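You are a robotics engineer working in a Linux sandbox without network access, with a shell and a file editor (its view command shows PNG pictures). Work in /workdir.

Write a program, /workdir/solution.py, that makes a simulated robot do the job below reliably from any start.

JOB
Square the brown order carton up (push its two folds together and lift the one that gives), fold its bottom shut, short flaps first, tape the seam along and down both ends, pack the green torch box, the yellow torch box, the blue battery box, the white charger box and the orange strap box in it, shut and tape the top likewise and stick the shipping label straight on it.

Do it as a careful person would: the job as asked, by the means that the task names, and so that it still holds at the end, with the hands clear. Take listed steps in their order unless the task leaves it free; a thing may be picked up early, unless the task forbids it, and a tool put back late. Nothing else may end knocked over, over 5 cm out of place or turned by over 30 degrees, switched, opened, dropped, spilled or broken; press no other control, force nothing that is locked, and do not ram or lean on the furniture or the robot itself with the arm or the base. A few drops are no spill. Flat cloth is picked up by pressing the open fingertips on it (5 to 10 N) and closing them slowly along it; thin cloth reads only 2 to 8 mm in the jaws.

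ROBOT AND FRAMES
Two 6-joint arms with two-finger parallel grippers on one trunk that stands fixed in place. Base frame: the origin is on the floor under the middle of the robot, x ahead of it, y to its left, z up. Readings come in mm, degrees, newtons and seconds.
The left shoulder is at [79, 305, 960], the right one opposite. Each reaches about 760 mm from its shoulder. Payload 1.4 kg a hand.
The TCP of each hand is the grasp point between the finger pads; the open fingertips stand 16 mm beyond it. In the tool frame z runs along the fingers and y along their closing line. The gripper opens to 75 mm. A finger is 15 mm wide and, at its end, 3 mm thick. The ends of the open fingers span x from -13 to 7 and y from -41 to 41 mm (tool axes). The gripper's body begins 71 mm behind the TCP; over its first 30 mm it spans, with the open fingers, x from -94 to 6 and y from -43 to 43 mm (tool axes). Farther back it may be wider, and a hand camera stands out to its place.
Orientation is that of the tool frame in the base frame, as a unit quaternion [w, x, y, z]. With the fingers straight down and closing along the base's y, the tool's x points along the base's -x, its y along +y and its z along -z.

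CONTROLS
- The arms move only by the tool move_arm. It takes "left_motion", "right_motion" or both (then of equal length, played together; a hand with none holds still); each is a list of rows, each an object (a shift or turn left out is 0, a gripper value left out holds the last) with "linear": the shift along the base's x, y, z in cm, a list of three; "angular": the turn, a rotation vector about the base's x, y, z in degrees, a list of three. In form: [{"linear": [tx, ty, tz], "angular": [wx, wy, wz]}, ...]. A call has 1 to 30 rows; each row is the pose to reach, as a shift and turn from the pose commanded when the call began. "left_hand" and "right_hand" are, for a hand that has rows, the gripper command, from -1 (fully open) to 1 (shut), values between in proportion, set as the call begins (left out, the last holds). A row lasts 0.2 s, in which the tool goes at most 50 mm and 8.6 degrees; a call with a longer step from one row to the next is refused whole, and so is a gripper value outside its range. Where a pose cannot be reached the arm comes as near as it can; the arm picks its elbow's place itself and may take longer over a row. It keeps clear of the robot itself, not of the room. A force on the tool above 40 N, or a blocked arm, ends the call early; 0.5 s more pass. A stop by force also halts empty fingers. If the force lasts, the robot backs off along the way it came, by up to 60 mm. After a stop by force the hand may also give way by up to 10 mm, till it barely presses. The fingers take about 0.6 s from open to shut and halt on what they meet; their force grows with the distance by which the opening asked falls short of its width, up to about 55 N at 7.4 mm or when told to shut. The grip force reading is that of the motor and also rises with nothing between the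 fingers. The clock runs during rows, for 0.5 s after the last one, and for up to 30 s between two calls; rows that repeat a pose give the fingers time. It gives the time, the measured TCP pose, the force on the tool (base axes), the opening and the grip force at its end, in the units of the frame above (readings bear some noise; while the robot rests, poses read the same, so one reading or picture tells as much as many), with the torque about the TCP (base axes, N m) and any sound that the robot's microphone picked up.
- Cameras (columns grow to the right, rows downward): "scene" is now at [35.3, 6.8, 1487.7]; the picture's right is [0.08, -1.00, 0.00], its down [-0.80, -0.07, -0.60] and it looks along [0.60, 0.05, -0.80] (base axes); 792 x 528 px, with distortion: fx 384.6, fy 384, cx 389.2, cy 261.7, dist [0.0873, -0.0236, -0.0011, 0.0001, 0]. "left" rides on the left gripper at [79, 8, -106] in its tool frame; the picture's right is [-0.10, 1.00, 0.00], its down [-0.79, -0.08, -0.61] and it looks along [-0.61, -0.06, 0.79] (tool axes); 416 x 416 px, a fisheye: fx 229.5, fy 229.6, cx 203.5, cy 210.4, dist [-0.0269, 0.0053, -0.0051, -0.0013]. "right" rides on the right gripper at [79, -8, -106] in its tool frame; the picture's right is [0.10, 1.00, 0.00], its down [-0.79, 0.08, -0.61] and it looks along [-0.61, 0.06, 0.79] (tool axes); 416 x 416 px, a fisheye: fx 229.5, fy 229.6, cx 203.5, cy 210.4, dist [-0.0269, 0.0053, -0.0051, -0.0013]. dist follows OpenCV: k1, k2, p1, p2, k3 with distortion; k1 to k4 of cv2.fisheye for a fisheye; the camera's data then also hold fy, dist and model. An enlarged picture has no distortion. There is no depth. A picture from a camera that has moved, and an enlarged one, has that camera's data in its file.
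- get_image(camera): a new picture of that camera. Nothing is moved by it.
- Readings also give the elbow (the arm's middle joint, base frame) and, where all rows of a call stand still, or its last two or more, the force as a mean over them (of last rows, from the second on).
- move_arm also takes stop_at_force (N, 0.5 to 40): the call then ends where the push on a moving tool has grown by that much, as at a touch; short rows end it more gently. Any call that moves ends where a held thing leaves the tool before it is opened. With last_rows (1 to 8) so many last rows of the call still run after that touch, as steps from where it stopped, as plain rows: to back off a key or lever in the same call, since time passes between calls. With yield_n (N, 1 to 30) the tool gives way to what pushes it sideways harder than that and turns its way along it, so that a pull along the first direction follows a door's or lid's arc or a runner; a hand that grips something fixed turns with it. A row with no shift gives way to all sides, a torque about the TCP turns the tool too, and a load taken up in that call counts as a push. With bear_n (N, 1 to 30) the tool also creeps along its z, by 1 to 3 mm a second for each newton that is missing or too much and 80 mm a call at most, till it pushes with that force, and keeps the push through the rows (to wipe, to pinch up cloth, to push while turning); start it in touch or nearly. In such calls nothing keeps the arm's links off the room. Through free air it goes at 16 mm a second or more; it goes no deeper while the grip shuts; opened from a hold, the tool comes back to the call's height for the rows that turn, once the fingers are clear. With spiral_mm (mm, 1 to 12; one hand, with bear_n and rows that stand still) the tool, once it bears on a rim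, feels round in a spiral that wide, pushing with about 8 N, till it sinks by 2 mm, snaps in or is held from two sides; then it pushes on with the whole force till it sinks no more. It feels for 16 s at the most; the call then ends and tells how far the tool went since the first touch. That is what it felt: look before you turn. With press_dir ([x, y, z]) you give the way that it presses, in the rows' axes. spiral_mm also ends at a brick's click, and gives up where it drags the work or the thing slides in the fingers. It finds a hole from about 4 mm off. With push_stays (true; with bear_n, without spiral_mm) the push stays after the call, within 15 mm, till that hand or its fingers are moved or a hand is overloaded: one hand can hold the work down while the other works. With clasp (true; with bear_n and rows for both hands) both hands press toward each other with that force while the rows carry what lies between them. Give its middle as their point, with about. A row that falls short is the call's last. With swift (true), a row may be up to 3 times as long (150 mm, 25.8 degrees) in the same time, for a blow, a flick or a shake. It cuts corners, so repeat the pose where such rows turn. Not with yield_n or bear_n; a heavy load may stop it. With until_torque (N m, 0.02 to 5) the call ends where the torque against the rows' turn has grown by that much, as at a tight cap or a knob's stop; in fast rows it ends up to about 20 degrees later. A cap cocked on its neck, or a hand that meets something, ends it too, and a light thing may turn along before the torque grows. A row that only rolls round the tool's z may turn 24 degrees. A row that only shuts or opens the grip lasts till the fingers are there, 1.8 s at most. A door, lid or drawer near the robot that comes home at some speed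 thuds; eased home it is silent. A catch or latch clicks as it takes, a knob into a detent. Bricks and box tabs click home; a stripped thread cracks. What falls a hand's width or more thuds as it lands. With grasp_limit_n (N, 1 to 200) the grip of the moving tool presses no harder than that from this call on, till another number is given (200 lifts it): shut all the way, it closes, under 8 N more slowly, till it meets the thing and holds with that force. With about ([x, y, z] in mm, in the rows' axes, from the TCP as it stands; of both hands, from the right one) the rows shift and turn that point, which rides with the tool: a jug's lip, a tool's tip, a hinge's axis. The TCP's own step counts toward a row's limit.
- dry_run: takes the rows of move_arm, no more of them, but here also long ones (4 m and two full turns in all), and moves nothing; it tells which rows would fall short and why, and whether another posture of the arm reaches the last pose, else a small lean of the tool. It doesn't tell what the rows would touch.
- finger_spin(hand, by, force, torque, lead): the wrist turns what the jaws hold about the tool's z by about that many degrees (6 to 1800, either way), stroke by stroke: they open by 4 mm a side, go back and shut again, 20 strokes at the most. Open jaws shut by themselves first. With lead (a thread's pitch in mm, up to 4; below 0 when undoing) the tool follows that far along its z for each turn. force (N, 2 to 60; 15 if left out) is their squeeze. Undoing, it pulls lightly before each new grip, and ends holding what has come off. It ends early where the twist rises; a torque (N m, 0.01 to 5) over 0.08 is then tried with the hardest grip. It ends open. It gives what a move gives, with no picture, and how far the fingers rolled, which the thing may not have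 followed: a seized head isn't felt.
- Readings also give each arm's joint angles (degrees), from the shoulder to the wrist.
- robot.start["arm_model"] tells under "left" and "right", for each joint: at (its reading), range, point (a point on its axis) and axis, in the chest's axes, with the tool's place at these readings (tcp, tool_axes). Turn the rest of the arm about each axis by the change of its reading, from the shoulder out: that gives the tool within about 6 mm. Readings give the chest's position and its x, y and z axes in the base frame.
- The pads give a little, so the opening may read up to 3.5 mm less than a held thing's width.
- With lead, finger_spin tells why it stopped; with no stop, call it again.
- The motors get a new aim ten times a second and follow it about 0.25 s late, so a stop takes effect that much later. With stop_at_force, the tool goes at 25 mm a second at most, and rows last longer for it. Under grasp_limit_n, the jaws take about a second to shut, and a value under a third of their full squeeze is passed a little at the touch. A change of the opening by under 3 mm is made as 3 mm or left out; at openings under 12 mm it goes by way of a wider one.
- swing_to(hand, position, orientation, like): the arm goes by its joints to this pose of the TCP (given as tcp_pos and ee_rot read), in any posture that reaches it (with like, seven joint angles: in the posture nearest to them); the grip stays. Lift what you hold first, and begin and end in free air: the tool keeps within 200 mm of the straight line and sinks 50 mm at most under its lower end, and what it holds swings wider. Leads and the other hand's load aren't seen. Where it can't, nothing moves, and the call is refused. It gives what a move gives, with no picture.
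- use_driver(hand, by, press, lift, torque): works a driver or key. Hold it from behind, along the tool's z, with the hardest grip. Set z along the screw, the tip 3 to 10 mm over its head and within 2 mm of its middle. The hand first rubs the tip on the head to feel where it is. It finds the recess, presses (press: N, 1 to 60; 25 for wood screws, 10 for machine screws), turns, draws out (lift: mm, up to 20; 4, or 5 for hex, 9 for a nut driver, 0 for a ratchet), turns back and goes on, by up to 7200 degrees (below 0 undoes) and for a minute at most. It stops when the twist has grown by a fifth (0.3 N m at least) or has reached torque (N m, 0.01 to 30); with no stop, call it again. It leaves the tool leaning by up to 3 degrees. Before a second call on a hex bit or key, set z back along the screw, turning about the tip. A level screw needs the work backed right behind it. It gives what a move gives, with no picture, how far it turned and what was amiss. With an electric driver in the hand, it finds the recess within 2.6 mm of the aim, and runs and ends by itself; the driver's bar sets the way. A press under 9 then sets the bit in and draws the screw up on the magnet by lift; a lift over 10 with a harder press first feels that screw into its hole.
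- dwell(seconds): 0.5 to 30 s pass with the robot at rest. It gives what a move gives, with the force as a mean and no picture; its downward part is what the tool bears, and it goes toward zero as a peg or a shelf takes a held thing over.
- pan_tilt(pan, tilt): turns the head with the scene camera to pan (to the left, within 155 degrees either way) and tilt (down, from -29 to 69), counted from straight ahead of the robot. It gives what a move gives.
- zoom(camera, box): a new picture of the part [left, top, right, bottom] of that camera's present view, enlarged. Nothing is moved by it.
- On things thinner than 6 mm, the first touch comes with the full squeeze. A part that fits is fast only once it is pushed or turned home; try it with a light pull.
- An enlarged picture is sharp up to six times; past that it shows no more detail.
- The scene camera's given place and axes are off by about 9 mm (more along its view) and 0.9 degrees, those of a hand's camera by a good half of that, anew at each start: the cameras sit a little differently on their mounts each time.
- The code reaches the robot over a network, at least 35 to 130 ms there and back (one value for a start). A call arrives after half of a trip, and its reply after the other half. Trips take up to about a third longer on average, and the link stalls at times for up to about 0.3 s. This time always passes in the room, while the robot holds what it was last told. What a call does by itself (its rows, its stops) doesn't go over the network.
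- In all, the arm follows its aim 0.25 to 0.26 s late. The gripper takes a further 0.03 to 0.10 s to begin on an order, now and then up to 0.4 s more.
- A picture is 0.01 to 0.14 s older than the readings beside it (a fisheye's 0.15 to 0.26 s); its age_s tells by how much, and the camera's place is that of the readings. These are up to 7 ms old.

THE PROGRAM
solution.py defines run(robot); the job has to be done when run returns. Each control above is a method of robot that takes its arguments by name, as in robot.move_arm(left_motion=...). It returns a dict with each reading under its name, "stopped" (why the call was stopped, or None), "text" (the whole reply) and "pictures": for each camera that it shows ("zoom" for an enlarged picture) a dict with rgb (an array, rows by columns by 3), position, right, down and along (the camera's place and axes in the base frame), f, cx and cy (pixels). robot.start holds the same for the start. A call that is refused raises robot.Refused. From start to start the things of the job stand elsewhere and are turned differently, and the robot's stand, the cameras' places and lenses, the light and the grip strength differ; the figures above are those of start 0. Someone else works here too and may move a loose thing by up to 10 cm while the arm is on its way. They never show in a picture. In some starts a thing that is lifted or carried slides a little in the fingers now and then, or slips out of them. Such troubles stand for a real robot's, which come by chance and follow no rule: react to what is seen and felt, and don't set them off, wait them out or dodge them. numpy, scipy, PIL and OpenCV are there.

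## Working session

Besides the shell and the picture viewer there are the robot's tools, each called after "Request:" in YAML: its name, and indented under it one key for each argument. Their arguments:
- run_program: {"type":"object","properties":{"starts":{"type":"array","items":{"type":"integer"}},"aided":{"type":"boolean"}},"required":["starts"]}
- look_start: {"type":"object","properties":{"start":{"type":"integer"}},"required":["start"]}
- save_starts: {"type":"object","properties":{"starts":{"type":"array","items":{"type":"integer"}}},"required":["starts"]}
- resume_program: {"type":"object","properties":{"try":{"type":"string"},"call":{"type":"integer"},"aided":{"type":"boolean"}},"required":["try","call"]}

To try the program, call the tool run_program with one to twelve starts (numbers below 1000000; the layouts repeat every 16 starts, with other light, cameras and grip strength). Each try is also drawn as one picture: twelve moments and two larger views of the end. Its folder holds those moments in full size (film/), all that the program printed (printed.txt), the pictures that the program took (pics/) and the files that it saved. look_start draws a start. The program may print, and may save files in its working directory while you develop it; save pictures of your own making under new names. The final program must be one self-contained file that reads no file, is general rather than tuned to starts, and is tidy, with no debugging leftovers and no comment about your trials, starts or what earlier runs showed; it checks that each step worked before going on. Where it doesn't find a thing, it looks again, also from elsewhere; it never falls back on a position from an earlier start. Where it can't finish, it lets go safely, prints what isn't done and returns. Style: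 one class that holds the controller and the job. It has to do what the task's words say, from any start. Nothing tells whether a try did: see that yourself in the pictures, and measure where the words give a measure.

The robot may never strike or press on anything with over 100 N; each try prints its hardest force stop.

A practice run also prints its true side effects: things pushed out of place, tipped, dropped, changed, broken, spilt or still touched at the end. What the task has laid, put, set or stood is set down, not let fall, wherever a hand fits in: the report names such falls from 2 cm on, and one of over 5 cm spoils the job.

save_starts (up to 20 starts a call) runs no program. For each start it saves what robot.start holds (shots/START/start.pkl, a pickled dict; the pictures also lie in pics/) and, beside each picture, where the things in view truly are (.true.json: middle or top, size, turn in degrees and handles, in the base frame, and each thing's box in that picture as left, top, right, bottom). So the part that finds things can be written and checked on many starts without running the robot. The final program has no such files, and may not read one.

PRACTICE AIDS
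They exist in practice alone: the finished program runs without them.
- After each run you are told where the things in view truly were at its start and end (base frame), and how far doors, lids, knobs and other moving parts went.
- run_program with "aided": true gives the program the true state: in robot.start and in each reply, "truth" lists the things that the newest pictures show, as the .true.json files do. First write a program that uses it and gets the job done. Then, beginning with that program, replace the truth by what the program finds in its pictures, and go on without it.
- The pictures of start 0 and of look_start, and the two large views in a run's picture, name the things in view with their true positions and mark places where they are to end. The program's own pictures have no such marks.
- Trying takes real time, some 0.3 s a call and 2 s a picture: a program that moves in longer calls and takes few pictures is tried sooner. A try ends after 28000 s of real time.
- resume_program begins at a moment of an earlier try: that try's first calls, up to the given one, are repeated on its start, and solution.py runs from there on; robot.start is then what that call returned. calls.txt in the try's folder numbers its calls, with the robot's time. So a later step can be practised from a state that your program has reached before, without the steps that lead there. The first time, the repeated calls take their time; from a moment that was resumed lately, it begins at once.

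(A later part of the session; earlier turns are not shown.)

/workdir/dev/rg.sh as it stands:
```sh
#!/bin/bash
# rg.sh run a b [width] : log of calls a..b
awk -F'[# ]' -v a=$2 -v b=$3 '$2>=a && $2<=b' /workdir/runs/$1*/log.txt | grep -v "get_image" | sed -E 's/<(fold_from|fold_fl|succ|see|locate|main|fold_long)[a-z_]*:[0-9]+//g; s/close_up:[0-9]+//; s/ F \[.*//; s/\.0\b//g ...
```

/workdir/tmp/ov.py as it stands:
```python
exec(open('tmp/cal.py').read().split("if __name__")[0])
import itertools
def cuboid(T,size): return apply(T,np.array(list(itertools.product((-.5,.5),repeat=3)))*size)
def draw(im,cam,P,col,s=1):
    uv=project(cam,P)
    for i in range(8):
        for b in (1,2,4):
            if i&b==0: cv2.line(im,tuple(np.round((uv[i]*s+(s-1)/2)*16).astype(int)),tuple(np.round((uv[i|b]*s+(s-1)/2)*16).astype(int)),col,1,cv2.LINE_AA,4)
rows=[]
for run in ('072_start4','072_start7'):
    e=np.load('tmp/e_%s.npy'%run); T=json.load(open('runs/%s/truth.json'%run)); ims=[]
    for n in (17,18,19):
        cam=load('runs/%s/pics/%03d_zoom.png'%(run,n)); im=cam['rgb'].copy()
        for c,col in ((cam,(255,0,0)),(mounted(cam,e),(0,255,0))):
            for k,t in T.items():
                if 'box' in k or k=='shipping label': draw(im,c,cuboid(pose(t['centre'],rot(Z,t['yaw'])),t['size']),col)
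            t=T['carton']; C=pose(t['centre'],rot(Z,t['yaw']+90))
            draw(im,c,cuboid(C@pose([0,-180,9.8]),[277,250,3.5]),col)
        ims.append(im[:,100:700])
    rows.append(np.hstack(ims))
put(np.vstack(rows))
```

```bash
cd /workdir; cat src/c_sight.py
```

```text
    # ------------------------------------------------------------ seeing

    def unhidden(self, view, bare=False):
        """Per pixel: 0 where an arm or, unless bare, what it holds is in the way, else 1."""
        clear = np.ones(view['rgb'].shape[:2], np.float32)
        for hand in HANDS:
            beads = self.beads(hand, solve(hand, self.tool(hand))[0], self.width(hand), bare)
            depths = (beads[:, :3] - view['position']) @ view['along']
            beads, depths = beads[depths > 60], depths[depths > 60]
            for pixel, radius in zip(project(view, beads[:, :3]), view['f'] * (1.15 * beads[:, 3] + 11) / depths):
                cv2.circle(clear, tuple(int(value) for value in pixel.clip(-9000, 9000)), int(radius), 0, -1)
        return clear

    def overview(self):
        """The head's whole view, with its colours worked out and what lies beyond the table masked."""
        view = remounted(self.call('get_image', camera='scene')['pictures']['scene'], self.mount)
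        if self.tint is None:
            self.tint = table_tint(view)
        values, unhidden = chroma(view), self.unhidden(view)
        light = table_light(values, self.tint, unhidden)
        self.head = dict(view, size=view['rgb'].shape[1::-1], rgb=None, lights=np.dstack([values[..., 2], light]))
        tiles = corners(solid(pose(), (x, y, TABLE), (130, 200, 0)) for x in range(215, 1020, 130) for y in range(-700, 701, 200))
        return dict(view, tones=tones(values, self.tint, light), unhidden=unhidden * (outline(view, tiles) > 0), print=3)

    def close_up(self, point, radius, bare=False):
        """An enlarged view from the head of what lies within radius of a point, matched to the overview's exposure."""
        size = np.array(self.head['size'])
        half = radius * self.head['f'] / np.dot(point - self.head['position'], self.head['along'])
        half = np.clip(half, size[1] / 12, size[1] / 2) * size / size[1]
        middle = np.clip(project(self.head, point), half, size - half)
        left, top, right, bottom = box = [int(value) for value in (*(middle - half), *(middle + half))]
        view = halved(remounted(self.call('zoom', camera='scene', box=box)['pictures']['zoom'], self.mount))
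        values, unhidden = chroma(view), self.unhidden(view, bare)
        before, light = np.moveaxis(cv2.resize(self.head['lights'][top:bottom, left:right], unhidden.shape[::-1]), -1, 0)
        exposure = np.median((values[..., 2] - before)[unhidden >= unhidden.max()])
        strokes = 3 if view['f'] < 600 else 5  # pixels across printed strokes
        return dict(view, tones=tones(values, self.tint, light + exposure), unhidden=unhidden, print=strokes)

    def calibrate(self):
        views = []
        for pan, tilt in ((-45, 66), (-30, 35), (30, 35), (45, 66), (0, 68), (0, 53)):
            self.call('pan_tilt', pan=pan, tilt=tilt)
            views.append(self.call('get_image', camera='scene')['pictures']['scene'])
        self.mount = mounting_error(views)

    def search(self, view, scores, model, height, yaws, joined=5):
        """The places (x, y, yaw) at which a model fits patches of its colour, the best first."""
        def cover(place):
            return covered(view, scores, model(*place))

        def fit(place):
            return agreement(view, scores, model(*place))

        def centred(point, yaw):
            moments = cv2.moments(outline(view, sum(model(*point[:2], yaw)[::2], [])) * view['unhidden'])
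            middle = on_plane(view, vec(moments['m10'], moments['m01']) / (moments['m00'] + 1), height)
            return vec(*(2 * point - middle)[:2], yaw)

        points = patches(view, scores[0], height, joined)
        behind, beside, _ = apply(inverse(self.poses['card']), points).T
        groups = [sorted((centred(point, yaw) for yaw in yaws), key=cover)[-4:] for point in points[(behind < 0) | (abs(beside) > 260)]]
        found = [max((fitted(view, scores, model, trial, (12, 12, 8), rounds=1) for trial in group), key=cover)
                 for group in sorted(groups, key=lambda group: fit(group[-1]))[-5:]]
        return sorted((place for place in found if fit(place) > 0), key=fit, reverse=True)

    def locate(self, name, scoring, model, height, radius, yaws, guess=None, joined=5, good=0.6, around=None):
        """A thing's place (x, y, yaw) and a view of it. It is sought at guess, around a point, all over, then with the head turned."""
        def guesses():
            if guess is not None:
                yield guess
            for point in (guess, around):
                if point is not None:
                    view = self.close_up(vec(*point[:2], height), radius + 170)
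                    yield from self.search(view, scoring(view), model, height, yaws, joined)[:2]
            for pan in (0, 30, -30):
                if pan:
                    self.call('pan_tilt', pan=pan, tilt=50)
                view = self.overview()
                if pan:
                    self.call('pan_tilt', pan=0, tilt=53)
                    self.overview()
                yield from self.search(view, scoring(view), model, height, yaws, joined)[:3]

        for trial in guesses():
            near = self.close_up(vec(*trial[:2], height), radius)
            scores = scoring(near)
            if trial is guess and in_sight(near, model(*guess)) < 0.25 and covered(near, scores[:1], model(*guess)) > -20:
                return guess, near
            turns = (0, 180, 30, 210, -30, 150) if len(scores) > 1 else (0,)
            place = max((fitted(near, scores, model, trial + (0, 0, turn), (8, 8, 4)) for turn in turns),
                        key=lambda place: covered(near, scores, model(*place)))
            if agreement(near, scores, model(*place)) > good:
                return place, near
        raise RuntimeError(f'the {name} is not to be seen')

    def known_place(self, name):
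        return vec(*self.poses[name][:2, 3], heading(self.poses[name])) if name in self.poses else None

    def body(self, place=None, shear=None):
        """Frame at the middle of the carton's walls, with z toward its upper (or near) end."""
        place = self.place if place is None else place
        if self.lying:
            rise = CARD + WIDTH / 2 * np.sin(np.radians(self.shear if shear is None else shear))
            return level(*place, TABLE + rise) @ pose(R=rot(Y, -90))
        return level(*place, TABLE + DEPTH / 2 + (FLAP if self.lower == OPEN else CARD / 2))

    def carton_at(self, place=None, shear=None, upper=None):
        return carton_solids(self.body(place, shear), self.shear if shear is None else shear,
                             self.upper if upper is None else upper, self.lower)

    def set_carton(self, place=None, **state):
        self.place = self.place if place is None else np.array(place, float)
        vars(self).update(state)
        self.solids['carton'] = self.carton_at()

    def see_carton(self, with_shear=False):
        """The carton's place, and the angle between its walls as long as that can change."""
        def model(x, y, yaw, shear=self.shear):
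            return [corners(self.carton_at((x, y, yaw), shear))]

        def scoring(view):
            flaps = [solid(self.rim(), (15, 0, 55), (WIDTH + 50, LENGTH + 50, 110))] if self.upper == HALF_SHUT else []
            contents = [solid(self.rim(), (0, 0, -35), (WIDTH, LENGTH - 40, 0))] if self.packed else []
            if self.packed and self.upper == SHUT:
                contents = [solid(self.label_place(), (0, 0, 0), (LABEL_SIZE[0] + 50, LABEL_SIZE[1] + 40, 0))]
            score = likeness(view, 'brown') * (outline(view, corners(flaps)) == 0)
            score = np.where(outline(view, corners(self.solids['card'])) > 0, score.clip(-1, 0), score)
            return [np.where(outline(view, corners(contents)) > 0, score.clip(0), score)]

        (x, y, yaw), view = self.locate('carton', scoring, model, self.body((0, 0, 0))[2, 3], 260, range(-45, 46, 15), self.place,
                                        good=0.3 if self.upper in (BENT, HALF_SHUT) else 0.55)
        place = vec(x, y, wrap(yaw, 180))
        if with_shear or self.shear > 45 and self.lower == OPEN and self.upper in (OPEN, SPLAYED, BENT):
            *place, self.shear = fitted(view, scoring(view), model, vec(*place, self.shear), (5, 5, 2, 4))
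        self.set_carton(place)
        return view

    def see_tube(self):
        """The lying carton's place and the angle between its walls."""
        view = self.close_up(vec(*self.place[:2], TABLE + 70), 290)
        scores = [likeness(view, 'brown')]

        def model(x, y, yaw, shear):
            return [corners(self.carton_at((x, y, yaw), np.clip(shear, 2, 135)))]

        x, y, _ = next(iter(patches(view, scores[0], TABLE + 70, 5)), (*self.place[:2], 0))
        found = [fitted(view, scores, model, vec(x, y, self.place[2], shear), (12, 12, 5, 12)) for shear in (5, 50, 90)]
        best = max(found, key=lambda parameters: agreement(view, scores, model(*parameters)))
        self.set_carton(best[:3], shear=float(np.clip(best[3], 2, 135)))
        if agreement(view, scores, model(*best)) < 0.6:
            self.see_carton()

    def without(self, view, *names):
        """The view with the named things masked."""
        parts = corners(part for name in names for part in self.solids.get(name, ()))
        return dict(view, unhidden=view['unhidden'] * (outline(view, parts) == 0))

    def see_gun(self):
        def scoring(view):
            return [likeness(self.without(view, 'carton'), 'red')]

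        place, _ = self.locate('tape gun', scoring, lambda *place: [gun_red_parts(level(*place, GUN_HEIGHT))], GUN_HEIGHT + 20,
                               190, range(0, 360, 15), self.known_place('gun'), joined=25)
        self.set_gun(level(*place, GUN_HEIGHT))

    def set_gun(self, G):
        self.poses['gun'], self.solids['gun'] = G, gun_solids(G)

    def see_label(self):
        def model(*place):
            return [label_parts(level(*place, LABEL_HEIGHT), FLAT)]

        (x, y, yaw), _ = self.locate('label', lambda view: [likeness(view, 'white')], model, LABEL_HEIGHT, 110, range(-45, 46, 15),
                                     self.known_place('label'))
        label = self.poses['label'] = level(x, y, wrap(yaw, 180), LABEL_HEIGHT)
        self.solids['feeder'] = [solid(label, (26, 0, -38), (114, 116, 76)), solid(label, (0, 0, 0), (*LABEL_SIZE, 2))]

    def resting(self, colour, x, y, yaw):
        """The pose of a box at a place on its board, or beside it."""
        outside = max((max(np.abs(apply(inverse(T), (x, y, 0))[:2]) - half[:2]) for T, half in self.solids.get('order board', [])), default=-99)
        return level(x, y, yaw, np.interp(outside, (-10, 20), (BOARD_TOP, TABLE)) + GOODS[colour][2] / 2)

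    def box_model(self, colour):
        return lambda *place: box_layers(self.resting(colour, *place), np.array(GOODS[colour]), self.head['position'])

    def box_scoring(self, colour, glaring=False):
        """Scores a view for a box, leaving out the carton and the boxes in front of it. A glaring top looks white."""
        def distance(name):
            return np.linalg.norm((self.poses[name][:3, 3] - self.head['position'])[:2]) if name in self.poses else np.inf

        def scoring(view):
            view = self.without(view, 'carton', *hiding)
            top, *others = box_scores(view, colour)
            if glaring:
                near_colour = cv2.dilate(likeness(view, colour), np.ones((int(view['f'] / 7),) * 2)) > 0.5
                top = np.where(near_colour, np.maximum(top, likeness(view, 'white')), top)
            return [top, *others]

        hiding = [name for name in GOODS if name != colour and (glaring or distance(name) < distance(colour) - 30)]
        return scoring

    def see_box(self, colour, glaring=False):
        length, _, height = GOODS[colour]
        others = [self.poses[name][:3, 3] for name in GOODS if name in self.solids]
        try:
            place, view = self.locate(colour + ' box', self.box_scoring(colour, glaring), self.box_model(colour), BOARD_TOP + height / 2,
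                                      length / 2 + 50, range(0, 360, 20), self.known_place(colour), good=0.45,
                                      around=np.mean(others, 0) if others else None)
        except RuntimeError:
            if glaring:
                raise
            return self.see_box(colour, glaring=True)
        self.set_box(colour, self.resting(colour, *place))
        return view

    def box_has_moved(self, colour, before):
        """Whether a box, of which the hand may now hide a part, fits its known place worse than in an earlier view."""
        layers = self.box_model(colour)(*self.known_place(colour))
        now = self.close_up(self.poses[colour][:3, 3], GOODS[colour][0] / 2 + 50)
        fits = [agreement(view, [score * now['unhidden'] for score in self.box_scoring(colour)(view)], layers) for view in (before, now)]
        return fits[1] < fits[0] - 0.25

    def set_box(self, colour, B):
        self.poses[colour], self.solids[colour] = B, [solid(B, (0, 0, 0), GOODS[colour])]

    def see_card(self):
        def model(*place):
            return [corners([sign_solid(level(*place))])]

        view = self.overview()
        white = [cv2.morphologyEx(likeness(view, 'white'), cv2.MORPH_CLOSE, np.ones((25, 25))) * view['unhidden']]
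        trial = max((vec(x, y, 0) for x in range(500, 900, 40) for y in range(-200, 350, 50)), key=lambda place: covered(view, white, model(*place)))
        self.poses['card'] = level(*fitted(view, white, model, trial, (20, 20, 4)))
        self.solids['card'] = [sign_solid(self.poses['card'])]

    def see_scale(self):
        """Correct the head camera's place along its view by the known size of the flat carton."""
        def model(x, y, yaw, nearer):
            return [[part - nearer * view['along'] * (0, 0, 1) for part in corners(self.carton_at((x, y, yaw)))]]

        view = self.see_carton()
        nearer = fitted(view, [likeness(view, 'brown')], model, vec(*self.place, -OUTLINE_GAIN), (3, 3, 1, 8))[3]
        self.mount[2] += np.clip(nearer + OUTLINE_GAIN, -20, 20)
        self.overview()
        self.see_carton()

    def see_boards(self):
        """The two boards, each of which lies under some of the things."""
        goods = np.mean([self.poses[colour][:2, 3] for colour in GOODS], 0)
        tools = (self.poses['label'][:2, 3] + 2 * self.poses['gun'][:2, 3]) / 3
        for name, size, middle, yaw in (('order board', (210, 320, 8), goods, heading(self.poses['green'])),
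                                        ('tools board', (340, 270, 8), tools, heading(self.poses['label']))):
            def model(*place, size=size):
                return [corners([solid(level(*place), (0, 0, 4), size)])]

            near = self.close_up(vec(*middle, TABLE), 260)
            self.poses[name] = level(*fitted(near, [likeness(near, 'slate')], model, vec(*middle, yaw), (25, 25, 4)))
            self.solids[name] = [solid(self.poses[name], (0, 0, 4), size)]

    def survey(self):
        self.travel(PARKED, PARKED, grip={'left': 0, 'right': 0})
        self.calibrate()
        self.see_card()
        self.see_scale()
        self.see_gun()
        self.see_label()
        for colour in 2 * list(GOODS):  # the second time it is known which box hides which
            self.see_box(colour)
        self.see_boards()
```

```bash
cd /workdir; cp -r src bak/src_162; cat src/z_end.py src/g_label.py; bash dev/rg.sh 162_start180 205 240 170
```

```text
    def steps(self):
        return [('find the things', self.survey),
                ('lay the tape gun ready', self.lay_gun_ready),
                ('square the carton up', self.square_up),
                ('stand it bottom up', lambda: self.turn_carton(lying=False)),
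                ('fold the bottom shut', self.fold_flaps),
                ('tape the bottom', self.tape_seam),
                ('tip it over', lambda: self.turn_carton(lying=True)),
                ('stand it upright', lambda: self.turn_carton(lying=False, prefer_y=70)),
                *((f'pack the {colour} box', functools.partial(self.pack_box, colour)) for colour in GOODS),
                ('fold the top shut', self.fold_flaps),
                ('tape the top', self.tape_seam),
                ('put the tape gun back', self.put_gun_back),
                ('lay the label on the carton', self.lay_label),
                ('rub the label down', self.rub_label)]

    def let_go(self):
        """Take the hands off, put down what they still hold and park them. A hand that holds untaped flaps shut stays."""
        hands = ('right',) if self.holding_flaps else HANDS
        for hand in hands:
            self.back_off(hand)
        if self.load['left'] is not None:
            self.put_box_back()
        if self.load['right'] is not None and 'gun' not in self.solids:
            if not self.holding_flaps:
                self.travel(left=ALOFT)
            self.lay_gun(self.poses['gun ready'])
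        self.park(*hands)

    def succeeds(self, name, step, tries=4):
        for attempt in range(tries):
            try:
                if attempt:
                    self.let_go()
                    self.overview()
                step()
                return True
            except RuntimeError as trouble:
                print(f'Trouble in trying to {name}: {trouble}')
        return False

    def work(self):
        steps = self.steps()
        for index, (name, step) in enumerate(steps):
            if not self.succeeds(name, step):
                self.holding_flaps = False
                self.succeeds('let go', self.let_go)
                print('Not done:', '; '.join(name for name, _ in steps[index:]))
                return
        print('The carton is packed, taped and labelled.')


def run(robot):
    CartonPacker(robot).work()
    # ------------------------------------------------------------ the label

    def pinching(self, L, pitch, height=0.0):
        """The right hand's pose that has the near end of a label at L between its fingertips."""
        return L @ at_tip(vec(PINCH_DEPTH - LABEL_SIZE[0] / 2, 0, height), rot(Y, pitch) @ rot(X, 90) @ frame(X, -Z))

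    def label_at(self, L, profile):
        """The pose near L at which a label with the given profile is seen, and how well it fits there."""
        def model(*place):
            return [label_parts(level(*place, L[2, 3]), profile)]

        view = self.close_up(L[:3, 3], 100)
        scores = [likeness(view, 'white')]
        place = fitted(view, scores, model, vec(*L[:2, 3], heading(L)), (5, 5, 3))
        return level(*place, L[2, 3]), agreement(view, scores, model(*place))

    def take_label(self):
        for height in (2, 2, 10, -6):
            self.see_label()
            L = self.poses['label']
            T, back = self.pinching(L, 28, height + self.droop['right']), -L[:3, 0]
            self.travel(right=shifted(T, 50 * back), grip={'right': 28})
            self.see_label()
            if rows_between(L, self.poses['label'], 6, 4) > 1:
                continue
            self.go(right=shifted(T, 18 * back), step=10, rest=2)
            self.go(right=shifted(T, self.lag('right').clip(-8, 8)), step=8, rest=2)
            self.grip('right', 0, rest=6)
            self.go(right=[shifted(T, 12 * back + 8 * Z), shifted(T, 35 * back + 30 * Z), shifted(T, 50 * back + 100 * Z)], step=7, rest=3)
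            view = self.close_up(L[:3, 3], 100)
            if agreement(view, [likeness(view, 'white')], [label_parts(L, FLAT)]) < 0.5:
                self.load['right'] = strung(((0, 0, 30), (0, -12, 85), 38))
                return
            self.park('right')
        raise RuntimeError('the label could not be taken')

    def label_place(self):
        """Where the label belongs: lengthwise on the near flap, as the instruction card shows it."""
        return self.rim() @ pose((-45, 0, CARD / 2), rot(Z, 90))

    def pressing_top(self, x, y, height, force=0.0):
        """The left hand with its shut fingers on the shut carton."""
        tip = apply(self.rim(), (x, y, CARD / 2 + height))
        return loaded('left', over_end('left', tip, 40, 0), (-force * Z, tip))

    def gauge_top(self):
        """Feel the carton's top with the empty fingers, held as they will bring the label."""
        def above(height):
            return {'right': self.pinching(self.label_place(), 27, height)}

        self.reach_for(lambda: above(70), self.see_carton, grip={'right': 0})
        self.touch_height = 16 + self.feel_down(above(16), step=6)['right'][2]
        self.go(**above(70), step=15, rest=0)

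    def lay_label(self):
        """Let the label down on the carton, free end first, line it up by sight and press that end on before the fingers leave it."""
        self.overview()
        self.see_carton(with_shear=True)
        if self.load['right'] is None:
            self.gauge_top()
            self.take_label()
        self.travel(right=self.pinching(self.label_place(), 22, self.touch_height + 75), step=25)
        self.load['right'] = np.zeros((0, 4))  # still held, but no longer masked in pictures
        self.see_carton()
        L = self.label_place()
        for pitch, height, profile, shift, turn in ((22, 12, LANDING, 6, 3), (27, 1, LANDED, 4, 1)):
            for _ in range(4):
                self.go(right=self.pinching(L, pitch, self.touch_height + height), step=6, rest=3)
                self.see_carton()
                seen, fit = self.label_at(self.label_place(), profile)
                if fit < 0.4:
                    raise RuntimeError('the label is not where the fingers should hold it')
                if rows_between(seen, self.label_place(), shift, turn) < 1:
                    break
                L = self.label_place() @ inverse(seen) @ L
        self.travel(left=self.pressing_top(-45, 30, 35), grip={'left': 0})
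        self.go(left=[self.pressing_top(-45, 30, 0, force) for force in (0, 9)], step=7, rest=3)
        self.load['right'] = None
        self.grip('right', 12)
        self.go(right=[shifted(self.aim['right'], height * Z - back * L[:3, 0]) for back, height in ((30, 0), (60, 40))], step=6)
        self.go(left=[self.pressing_top(-45, 30, height) for height in (0, 35)], step=10)

    def rub_label(self):
        """Press the label on in its middle, then rub all over it, line by line."""
        def finger(x, y, force, height=0.0, drag=0.0):
            tip = apply(L, (x, y, height))
            return loaded('right', at_tip(tip, self.rim()[:3, :3] @ rot(X, 10) @ DOWN), (drag * L[:3, 0] - force * Z, tip))

        pin = functools.partial(self.pressing_top, 0, 108)
        self.park('right')
        self.reach_for(lambda: {'left': pin(30)}, self.see_carton, grip={'left': 0})
        self.go(left=[pin(0), pin(0, 9)], step=10)
        self.see_carton()
        L, fit = self.label_at(self.label_place(), FLAT)
        if fit < 0.6:
            raise RuntimeError('the label does not lie on the carton')
        self.travel(right=finger(0, 0, 0, 30), grip={'right': 0})
        for x in (0, 40, -40):
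            self.go(right=[finger(x, 0, 0, 12), finger(x, 0, 0), finger(x, 0, 10)], step=8, rest=3)
            self.go(right=[finger(x, 0, 0), finger(x, 0, 0, 12)], step=15, rest=0)
        for y in (0, -15, 15, -29, 29):
            self.go(right=[finger(0, y, 0, 12), finger(0, y, 0), finger(0, y, 6)], step=10, rest=0)
            for side in (1, -1):
                self.go(right=finger(side * 58, y, 6, drag=side * 3.5), step=12)
            self.go(right=[finger(-58, y, 0), finger(-58, y, 0, 12)], step=15, rest=0)
        self.go([pin(0), pin(40)], finger(-55, 0, 0, 50), step=15)
        self.park()
        self.see_carton(with_shear=True)
        L, fit = self.label_at(self.label_place(), FLAT)
        if fit < 0.6 or rows_between(L, self.label_place(), 12, 3) > 1:
            raise RuntimeError('the label is not straight')

#205 lay_gun:1562<tape_seam:1811 r p 406.6 -398.2 771. lag 0.9 -2.1 -3.5
#206 grip:746<lay_gun:1564 r p 407.1 -398.6 771. lag 0.4 -1.7 -3.5
#207 lay_gun:1566<tape_seam:1811 r p 405.7 -397.8 851.1 lag 1.9 -2.5 1.4
#208 travel:839<park:851 l p 117.7 566.3 1050.9 lag -1.8 0.5 -2.1
#209 travel:839<park:851 r p 116.7 -566.7 1046.4 lag -0.8 -0.3 2.5
#210 zoom 366 -4 879 -89 90 
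#210 see_carton 461.4 -2.6 1.1 90 err 3.9 -0.2 -0.8 0.1 0
#211 zoom <tape_shows:1784 366 -4 879 -89 90 
#212 travel:839<ends:2322 l p 408.5 196. 929.2 lag 0.9 -0.5 1.5
#214 travel:839<park:851 l p 117.7 566.5 1049.1 lag -1.8 0.4 -0.2
#215 travel:839<ends:2322 r p 441.8 -209.6 939.7 lag 2.5 0.8 -1.4
#217 travel:839<park:851 r p 117.3 -567.1 1048.7 lag -1.4 0.3 0.2
#217 STEP 6 tip it over t=417
#218 travel:839<reach_for:1151 l p 463.1 195. 891.6 lag -3.2 0.8 -1.5
#219 travel:839<reach_for:1151 r p 465. -202.7 879.1 lag -0.6 1.6 -2. 
#220 zoom 366 -4 879 -89 90 kbf 90.1 fbf 90.3 lbf 90 ltf 0 lw 90.2 rbf 90 rtf -0 
#220 see_carton 461. -2.4 1.2 90 err 3. -0.4 -0.8 0.3 90.2
#221 carry_carton:1284<turn_carton:1316 l p 461.5 164.8 879.3 lag -7.4 -26.2 9.5
#221 carry_carton:1284<turn_carton:1316 r p 465.9 -168.9 866.1 lag -6.2 24.6 6.9
#223 carry_carton:1285<turn_carton:1316 l p 379.2 165. 849.5 lag 7.1 -18. -11.3
#223 carry_carton:1285<turn_carton:1316 r p 385.4 -170.3 843.8 lag 0.3 23.5 -6.4
#224 carry_carton:1286<turn_carton:1316 l p 381.6 167.3 837.3 lag 3.8 -7.2 -5.6
#224 carry_carton:1286<turn_carton:1316 r p 384.6 -171.2 835.2 lag 0.6 11.2 -4.5
#225 carry_carton:1287<turn_carton:1316 l p 383.7 197.8 838.9 lag 1.5 0.7 2.8
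#225 carry_carton:1287<turn_carton:1316 r p 384.2 -197.3 837.8 lag 1. -1.2 2.7
#226 zoom 287 -8 879 -86 90 ktf 6.6 lbf 89.9 ltf 0 lw 90.2 rbf 89.9 rtf -0 
#226 see_carton 424.9 -0.2 3.9 90 err 45.9 2.3 -45.5 0.3 90.2
#226 STEP 7 stand it upright t=441
#227 travel:839<reach_for:1151 l p 400.9 197.2 861.1 lag -1.7 -0.3 -1. 
#228 travel:839<reach_for:1151 r p 426.6 -199.4 846.1 lag -0.5 0.4 0.9
#229 zoom 287 -8 879 -86 90 kbf 90 lbf 89.9 ltf 0 lw 90.2 rbf 89.9 rtf -0 
#229 see_carton 424.7 -0.2 3.9 90 err 45.7 2.3 -45.5 0.2 90.2
#230 carry_carton:1284<turn_carton:1316 l p 403.2 165.7 850.1 lag -3.5 -24.3 11.9
#230 carry_carton:1284<turn_carton:1316 r p 423.3 -167.4 835.9 lag -7.1 22.2 6.2
#232 carry_carton:1285<turn_carton:1316 l p 381.5 235.1 817.8 lag 3.7 -18.3 -9.3
#232 carry_carton:1285<turn_carton:1316 r p 383.5 -99.3 824.3 lag 3.4 22.8 -14.9
#233 carry_carton:1286<turn_carton:1316 l p 381.3 237.1 806.9 lag 3.4 -7. -4.8
#233 carry_carton:1286<turn_carton:1316 r p 385.3 -100.2 814.1 lag 0.3 10.1 -11.6
#234 carry_carton:1287<turn_carton:1316 l p 384.2 267.2 810.8 lag 0.7 1.4 1.3
#234 carry_carton:1287<turn_carton:1316 r p 383.6 -127. 810.5 lag 1.2 -1.5 1.7
#235 zoom 263 65 875 -89 89 ktf 4.3 lbf 89.9 ltf 1.6 lw 90.1 rbf 89.9 rtf -0.7 
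#235 see_carton 358.2 67.4 2. 90 err 3.2 -0.1 -87. 0.6 90.1
#235 STEP 8 pack the green box t=464
#236 travel:839<park:851 l p 116.3 568.1 1049.4 lag -0.4 -1.2 -0.5
#237 travel:839<park:851 r p 116.4 -566.8 1048.9 lag -0.5 -0.1 -0. 
#238 zoom 263 65 875 -89 89 
#238 see_box green 756.8 442.7 776. err -1.2 -0.3 0. 0.3
#239 zoom 263 65 875 -89 89 
#239 see_box orange 538.4 342.7 760. err -0.6 -1.3 0. 0.4
#240 travel:839<slide_box:1882 l p 558.6 348.2 814.5 lag 0.8 1.9 -2. 
```

```bash
cd /workdir; cat src/b_motion.py; cat dev/off.py dev/ov.py
```

```text
class CartonPacker:
    """The controller and the job. A step that goes wrong raises RuntimeError."""

    def __init__(self, robot):
        self.robot = robot
        self.reading = dict(robot.start)
        self.aim = {hand: self.tool(hand) for hand in HANDS}
        self.drift = dict.fromkeys(HANDS, 0.0)  # how far a commanded pose may be from the aim since rows fell short
        self.opening = {hand: FULL_OPENING for hand in HANDS}
        self.load = {hand: None for hand in HANDS}  # beads of what each hand carries, in its tool frame
        self.sounds = []
        self.random = np.random.default_rng(0)
        self.head = None
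        self.mount = np.zeros(6)
        self.tint = None
        self.solids = {'trunk': TRUNK}
        self.poses = {}
        self.gun_grip = None  # the right tool's pose in the gun's frame
        self.roller_error = np.zeros(3)  # how far the held gun's roller is from where the readings put it
        self.droop = dict.fromkeys(HANDS, 0.0)  # how far the fingertips of a hand that points ahead are below the readings
        self.holding_flaps = False
        self.box_taken_at = None  # the left tool's pose there
        self.packed = []
        self.middle_lane = None  # between the torch boxes, in the carton's frame
        self.touch_height = 0.0  # where the fingers that bring the label meet the carton's top, by the readings
        self.place = None  # the carton's x, y and yaw
        self.lying = True
        self.shear = 2.0  # angle between its walls
        self.upper = self.lower = OPEN  # its flaps that face up (or the robot), and the others

    # ------------------------------------------------------------ moving

    def call(self, control, **arguments):
        try:
            reply = getattr(self.robot, control)(**arguments)
        except self.robot.Refused as refusal:
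            raise RuntimeError(f'{control} was refused: {refusal}') from None
        self.reading.update(reply)
        self.sounds += (reply.get('heard') or '').split(', ')
        return reply

    def tool(self, hand):
        w, x, y, z = self.reading[hand + '_ee_rot']
        return pose(self.reading[hand + '_tcp_pos'], Rotation.from_quat([x, y, z, w]).as_matrix())

    def width(self, hand):
        return self.reading[hand + '_grip_width']

    def lag(self, hand, point=(0, 0, 16)):
        """How far a point of the tool stays behind its commanded place."""
        return apply(self.aim[hand], point) - apply(self.tool(hand), point)

    def play(self, rows, grip=None, **options):
        """Run rows of poses, given by hand, with the grippers set to the given openings."""
        self.opening.update(grip or {})
        for snags in range(8):
            before = self.aim
            trouble, rows = self.send(rows, grip or {}, options)
            if not trouble:
                return
            hand = 'left' if '(left hand)' in trouble else 'right'
            if 'left the tool' not in trouble:
                break
            if self.load[hand] is not None:
                self.call('dwell', seconds=1.5)
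                if self.width(hand) < 12:
                    self.load[hand] = None
                break
            # Nothing was meant to be held: the jaws only came free of something that they touched.
            if snags:
                grip = {**(grip or {}), hand: min(self.opening[hand] + 3, FULL_OPENING)}
                self.opening.update(grip)
            lags = sum(np.linalg.norm(np.array(poses[:30])[:, :3, 3] - self.aim[hand][:3, 3], axis=1) for hand, poses in rows.items())
            rows = self.rows_through({**{hand: [T] for hand, T in before.items()}, **{hand: poses[lags.argmin():] for hand, poses in rows.items()}})
        raise RuntimeError(trouble)

    def send(self, rows, grip, options):
        """Returns what stopped the rows, if anything did, and the rows from that call on."""
        while any(rows.values()):
            arguments = {hand + '_hand': float(1 - 2 * opening / FULL_OPENING) for hand, opening in grip.items()}
            for hand, poses in rows.items():
                A = self.aim[hand]
                arguments[hand + '_motion'] = [
                    {'linear': ((T[:3, 3] - A[:3, 3]) / 10).tolist(), 'angular': to_rotvec(T[:3, :3] @ A[:3, :3].T).tolist()}
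                    for T in poses[:30]]
            reply = self.call('move_arm', **arguments, **options)
            shortfalls, done = re.findall(r'(left|right) hand out of reach.*?row (\d+).*?short by ([\d.]+) mm', reply['text']), 30
            for hand, row, distance in shortfalls:
                self.drift[hand] += float(distance) + 1
                done = min(done, int(row))
            untouched = f"row {len(rows.get('right', ())[:30])} (right hand): the arm was blocked;"
            if self.load['right'] is not None and untouched in (reply['stopped'] or ''):
                self.drift = dict.fromkeys(HANDS, 1.0)  # all rows ran and no contact is told of: that is the sag under the gun
            elif reply['stopped'] or shortfalls and max(self.drift.values()) > 30:
                self.aim, self.drift = {hand: self.tool(hand) for hand in HANDS}, dict.fromkeys(HANDS, 1.0)
                self.anchor(*HANDS)
                return reply['stopped'] or 'an arm cannot go where it should', rows
            self.aim = {**self.aim, **{hand: poses[:done][-1] for hand, poses in rows.items()}}
            rows = {hand: poses[done:] for hand, poses in rows.items()}
            if not shortfalls:
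                self.anchor(*HANDS if reply['stopped'] else rows)
        return None, rows

    def anchor(self, *hands):
        """Rows are relative, so where the robot's commanded pose has drifted from the aim, this brings it back."""
        for hand in filter(self.drift.get, hands):
            x, y, z, w = Rotation.from_matrix(self.aim[hand][:3, :3]).as_quat().tolist()
            with contextlib.suppress(RuntimeError):
                self.call('swing_to', hand=hand, position=self.aim[hand][:3, 3].tolist(), orientation=[w, x, y, z],
                          like=self.reading[hand + '_joint angles'])
                self.drift[hand] = 0.0

    def rows_through(self, ways, step=35.0, turn=7.0):
        """Rows that lead straight through each hand's list of poses; step and turn limit a row."""
        rows, at = {hand: [] for hand in ways}, self.aim
        for index in range(max(map(len, ways.values()))):
            to = {hand: reachable(hand, way[min(index, len(way) - 1)]) for hand, way in ways.items()}
            count = max(1, int(np.ceil(max(rows_between(at[hand], to[hand], step, turn) for hand in ways) - 1e-6)))
            for hand in ways:
                rows[hand] += [reachable(hand, blend(at[hand], to[hand], (row + 1) / count)) for row in range(count)]
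            at = to
        return rows

    def go(self, left=None, right=None, step=35.0, turn=7.0, rest=1, grip=None):
        """Move through one pose or a list of poses for each hand, then rest for some rows."""
        ways = {hand: way if isinstance(way, list) else [way] for hand, way in zip(HANDS, (left, right)) if way is not None}
        self.play({hand: poses + poses[-1:] * rest for hand, poses in self.rows_through(ways, step, turn).items()}, grip)

    def go_both(self, pairs, **options):
        self.go(*([pair[hand] for pair in pairs] for hand in HANDS), **options)

    def grip(self, hand, opening, rest=4, **options):
        self.play({hand: [self.aim[hand]] * rest}, {hand: opening}, **options)

    def descend(self, hand, T, above, beyond=0.0):
        """Come down on a pose from `above` it, making up for the arm's sag. Returns how much higher the tool came to rest."""
        self.go(**{hand: shifted(T, above)}, step=20, rest=2)
        sag = self.lag(hand).clip(-15, 15)
        for shift in (above / 2, -beyond * unit(above)):
            self.go(**{hand: shifted(T, sag + shift)}, step=12, rest=2)
            if (self.lag(hand) - sag)[2] < -9:
                break
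        return (self.tool(hand) - T)[2, 3]

    def feel_down(self, poses, step=3.0):
        """Lower the hands step by step about the given poses until they touch. Returns how much higher each one did."""
        self.go(**{hand: shifted(T, 3 * step * Z) for hand, T in poses.items()}, step=12, rest=3)
        sag = {hand: self.lag(hand)[2] for hand in poses}
        for height in step * np.arange(2, -6, -1):
            free = [hand for hand in poses if self.lag(hand)[2] > sag[hand] - 0.84 * step]
            if free:
                self.go(**{hand: shifted(poses[hand], height * Z) for hand in free}, rest=2)
        return {hand: Z * (self.tool(hand) - T)[2, 3] for hand, T in poses.items()}

    def beads(self, hand, q=None, opening=None, bare=False):
        """An arm with its hand and, unless bare, its load as beads, at joint angles (or a stack of them)."""
        q = solve(hand, self.aim[hand])[0] if q is None else q
        parts = hand_beads(hand, max(self.opening[hand], self.width(hand)) if opening is None else opening)
        if self.load[hand] is not None and not bare:
            parts = np.vstack([parts, self.load[hand]])
        return np.concatenate([placed(T, beads) for T, beads in zip(links(hand, q), (*LINK_BEADS, parts))], -2)

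    def obstacles(self, *ignored):
        return [part for name, parts in self.solids.items() if name not in ignored for part in parts]

    def room(self, hand, poses, obstacles, opening=None):
        """Clearance from the obstacles at each pose, cut down where a joint is near its limit."""
        q, margin = solve(hand, poses)
        return np.minimum(gap_to_solids(self.beads(hand, q, opening)[..., UPPER_BEADS:, :], obstacles), 4 * margin - 8)

    def route(self, hand, goal, opening):
        """Joint angles along a smooth way to goal that keeps clear of all that is known and of the other arm."""
        start = solve(hand, self.aim[hand])[0]
        obstacles, other = self.obstacles(), self.beads(OTHER[hand])
        sag = vec(0, 0, 0 if self.load[hand] is None else LOAD_SAG[hand], 0)
        coarse, fine = (0.5 - 0.5 * np.cos(np.linspace(0, np.pi, count)) for count in (28, 161))

        def way(bends, t):
            t = t[:, None]
            q = start + (goal - start) * t + 3 * t * (1 - t) * ((1 - t) * bends[..., None, :6] + t * bends[..., None, 6:])
            return q.clip(np.minimum(JOINT_LOW + 4, np.minimum(start, goal)), np.maximum(JOINT_HIGH - 4, np.maximum(start, goal)))

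        def gaps(q):
            beads = self.beads(hand, q, max(opening, self.width(hand)))
            solved, margin = solve(hand, forward(hand, q))
            unsound = (np.abs(solved - q).max(-1) > 1) | (margin < 0)
            return np.minimum(gap_to_solids(beads[..., UPPER_BEADS:, :] - sag, obstacles), gap_to_beads(beads, other) - 20) - 60 * unsound

        ends = gaps(np.array([start, goal]))
        wanted = np.minimum(40, np.minimum(ends[0] + 120 * coarse, ends[1] + 120 * (1 - coarse)))

        def lacks(bends):
            return np.concatenate([(wanted - gaps(way(bends, coarse))).clip(0), 0.12 * bends], -1)

        def slopes(bends):
            values = lacks(bends + np.vstack([np.zeros(12), np.eye(12)]))
            return (values[1:] - values[0]).T

        best, best_lack = np.zeros(12), np.inf
        for attempt in range(6):
            trials = 12.0 * attempt * self.random.normal(size=(40 if attempt else 1, 12))
            bends = trials[(lacks(trials) ** 2).sum(1).argmin()]
            bends = least_squares(lambda change: lacks(bends + change), np.zeros(12), lambda change: slopes(bends + change),
                                  x_scale=15, max_nfev=14, ftol=0.01).x + bends
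            lack = lacks(bends)[:-12].max()
            if lack < best_lack:
                best, best_lack = bends, lack
            if best_lack < 8 + 3 * attempt:
                break
        if gaps(way(best, fine)).min() < min(ends.min() - 5, 5):
            raise RuntimeError(f'the {hand} arm has no free way')
        return way(best, fine)

    def travel(self, left=None, right=None, grip=None, step=38.0):
        """Take one arm after the other through free air to a pose, or to joint angles."""
        for hand, goal in zip(HANDS, (left, right)):
            if goal is None:
                continue
            if goal.ndim == 2:
                goal, _ = solve(hand, reachable(hand, goal))
            opening = (grip or {}).get(hand, self.opening[hand])
            poses = forward(hand, self.route(hand, goal, opening))
            done = np.cumsum([0] + [rows_between(A, B, step, step / 5.5) for A, B in zip(poses, poses[1:])])
            if done[-1] > 0.02 or opening != self.opening[hand]:
                rows = list(poses[np.searchsorted(done, np.linspace(0, done[-1], int(done[-1]) + 2)[1:-1])]) + [poses[-1]]
                self.go(**{hand: rows}, step=48, turn=8.4, grip={hand: opening} if grip and hand in grip else None)

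    def back_off(self, hand):
        """Stop pushing, and leave what the hand is near by the straight way that gains the most room."""
        T = self.tool(hand)
        directions = (Z, -T[:3, 2], Z - T[:3, 2], Z + SIDE[hand] * Y, Z - X, Z - SIDE[hand] * Y, SIDE[hand] * Y)
        ways = np.array([[shifted(T, distance * unit(direction)) for distance in (0, 10, 25, 45, 70, 100)] for direction in directions])
        rooms = np.minimum(self.room(hand, ways, self.obstacles()), 30)
        best = rooms.sum(1).argmax()
        self.go(**{hand: list(ways[best, :rooms[best].argmax() + 1])}, step=12)

    def park(self, *hands):
        self.travel(**{hand: PARKED for hand in hands or HANDS})

# offline: state + picture of a call
import sys,glob,pickle,json,re,os
sys.path.insert(0,'/workdir/dev')
from build import source
exec(source())
np.set_printoptions(precision=2,suppress=True,linewidth=200)
from picn import pics_of
def load(run,call):
    c=CartonPacker.__new__(CartonPacker); vars(c).update(pickle.load(open('/workdir/runs/%s/state_%d.pkl'%(run,call),'rb'))); return c

def view_of(run,call,c):
    f=pics_of(run)[call]; j=json.load(open(f[:-3]+'json')); v={k:np.array(x) if isinstance(x,list) else x for k,x in j.items()}
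    v['rgb']=cv2.imread(f)[...,::-1].copy(); return remounted(v,c.mount)
import time
class Fake:
    """ideal arms: they reach every row"""
    class Refused(Exception): pass
    def __init__(s):
        s.T={h:forward(h,PARKED) for h in HANDS}; s.w={h:0. for h in HANDS}; s.hook=None; s.clock=0.; s.start=s.reply()
    def reply(s):
        r=dict(stopped=None,text='',clock=s.clock)
        for h in HANDS:
            x,y,z,w=Rotation.from_matrix(s.T[h][:3,:3]).as_quat(); r.update({h+'_tcp_pos':s.T[h][:3,3].copy(),h+'_ee_rot':[w,x,y,z],h+'_grip_width':s.w[h],h+'_joint angles':[0]*7,h+'_ft_force':[0,0,0]})
        return r
    def move_arm(s,**k):
        A=dict(s.T); hands=[h for h in HANDS if h+'_motion' in k]
        for h in hands:
            if h+'_hand' in k: s.w[h]=(1-k[h+'_hand'])*37.5
        for i in range(len(k[hands[0]+'_motion'])):
            for h in hands:
                row=k[h+'_motion'][i]; s.T[h]=pose(A[h][:3,3]+10*np.array(row['linear']),from_rotvec(row['angular'])@A[h][:3,:3])
            s.clock+=.2
            if s.hook: s.hook(hands)
        s.clock+=.5; return s.reply()
    def __getattr__(s,n): return lambda **k:s.reply()
# overlay: python3 dev/ov.py run call... : picture | score with the estimate (red) after that call
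exec(open('/workdir/dev/off.py').read())
def near_view(run,call):
    c=load(run,call-1); v=view_of(run,call,c)
    class R:
        Refused=Exception
    c.call=lambda *a,**k:{'pictures':{'zoom':dict(view_of(run,call,type('o',(),{'mount':np.zeros(6)})))}}
    return c
if __name__=='__main__':
    run=sys.argv[1]; rows=[]
    for call in map(int,sys.argv[2:]):
        c=near_view(run,call); v=c.close_up(vec(*c.place[:2],c.body((0,0,0))[2,3]),260); d=load(run,call)
        im=v['rgb'][...,::-1].copy(); s=likeness(v,'brown'); sc=cv2.cvtColor((127+127*s).astype(np.uint8),cv2.COLOR_GRAY2BGR)
        for sol,col in ((d.carton_at(),(0,0,255)),(c.solids['card'],(255,0,0))):
            cn,_=cv2.findContours((outline(v,corners(sol))>127).astype(np.uint8),cv2.RETR_EXTERNAL,cv2.CHAIN_APPROX_NONE)
            for x in (im,sc): cv2.drawContours(x,cn,-1,col,1)
        rows.append(np.vstack([im,sc]))
    cv2.imwrite('tmp/s.png',np.hstack(rows)); print(np.hstack(rows).shape)
```

```bash
cd /workdir; python3 dev/ov.py 162_start180 220 226 235; sed -n 218,236p runs/162_start180/calls.txt | cut -c1-200
```

```text
(524, 1188, 3)
218 422.1 s move_arm
219 426.8 s move_arm
220 426.9 s zoom
221 429.5 s move_arm
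222 436.2 s move_arm
223 437.0 s move_arm
224 439.1 s move_arm
225 440.9 s move_arm
226 441.0 s zoom
227 446.1 s move_arm
228 450.3 s move_arm
229 450.4 s zoom
230 453.1 s move_arm
231 459.6 s move_arm
232 460.4 s move_arm
233 462.5 s move_arm
234 464.3 s move_arm
235 464.4 s zoom
236 468.2 s move_arm
```

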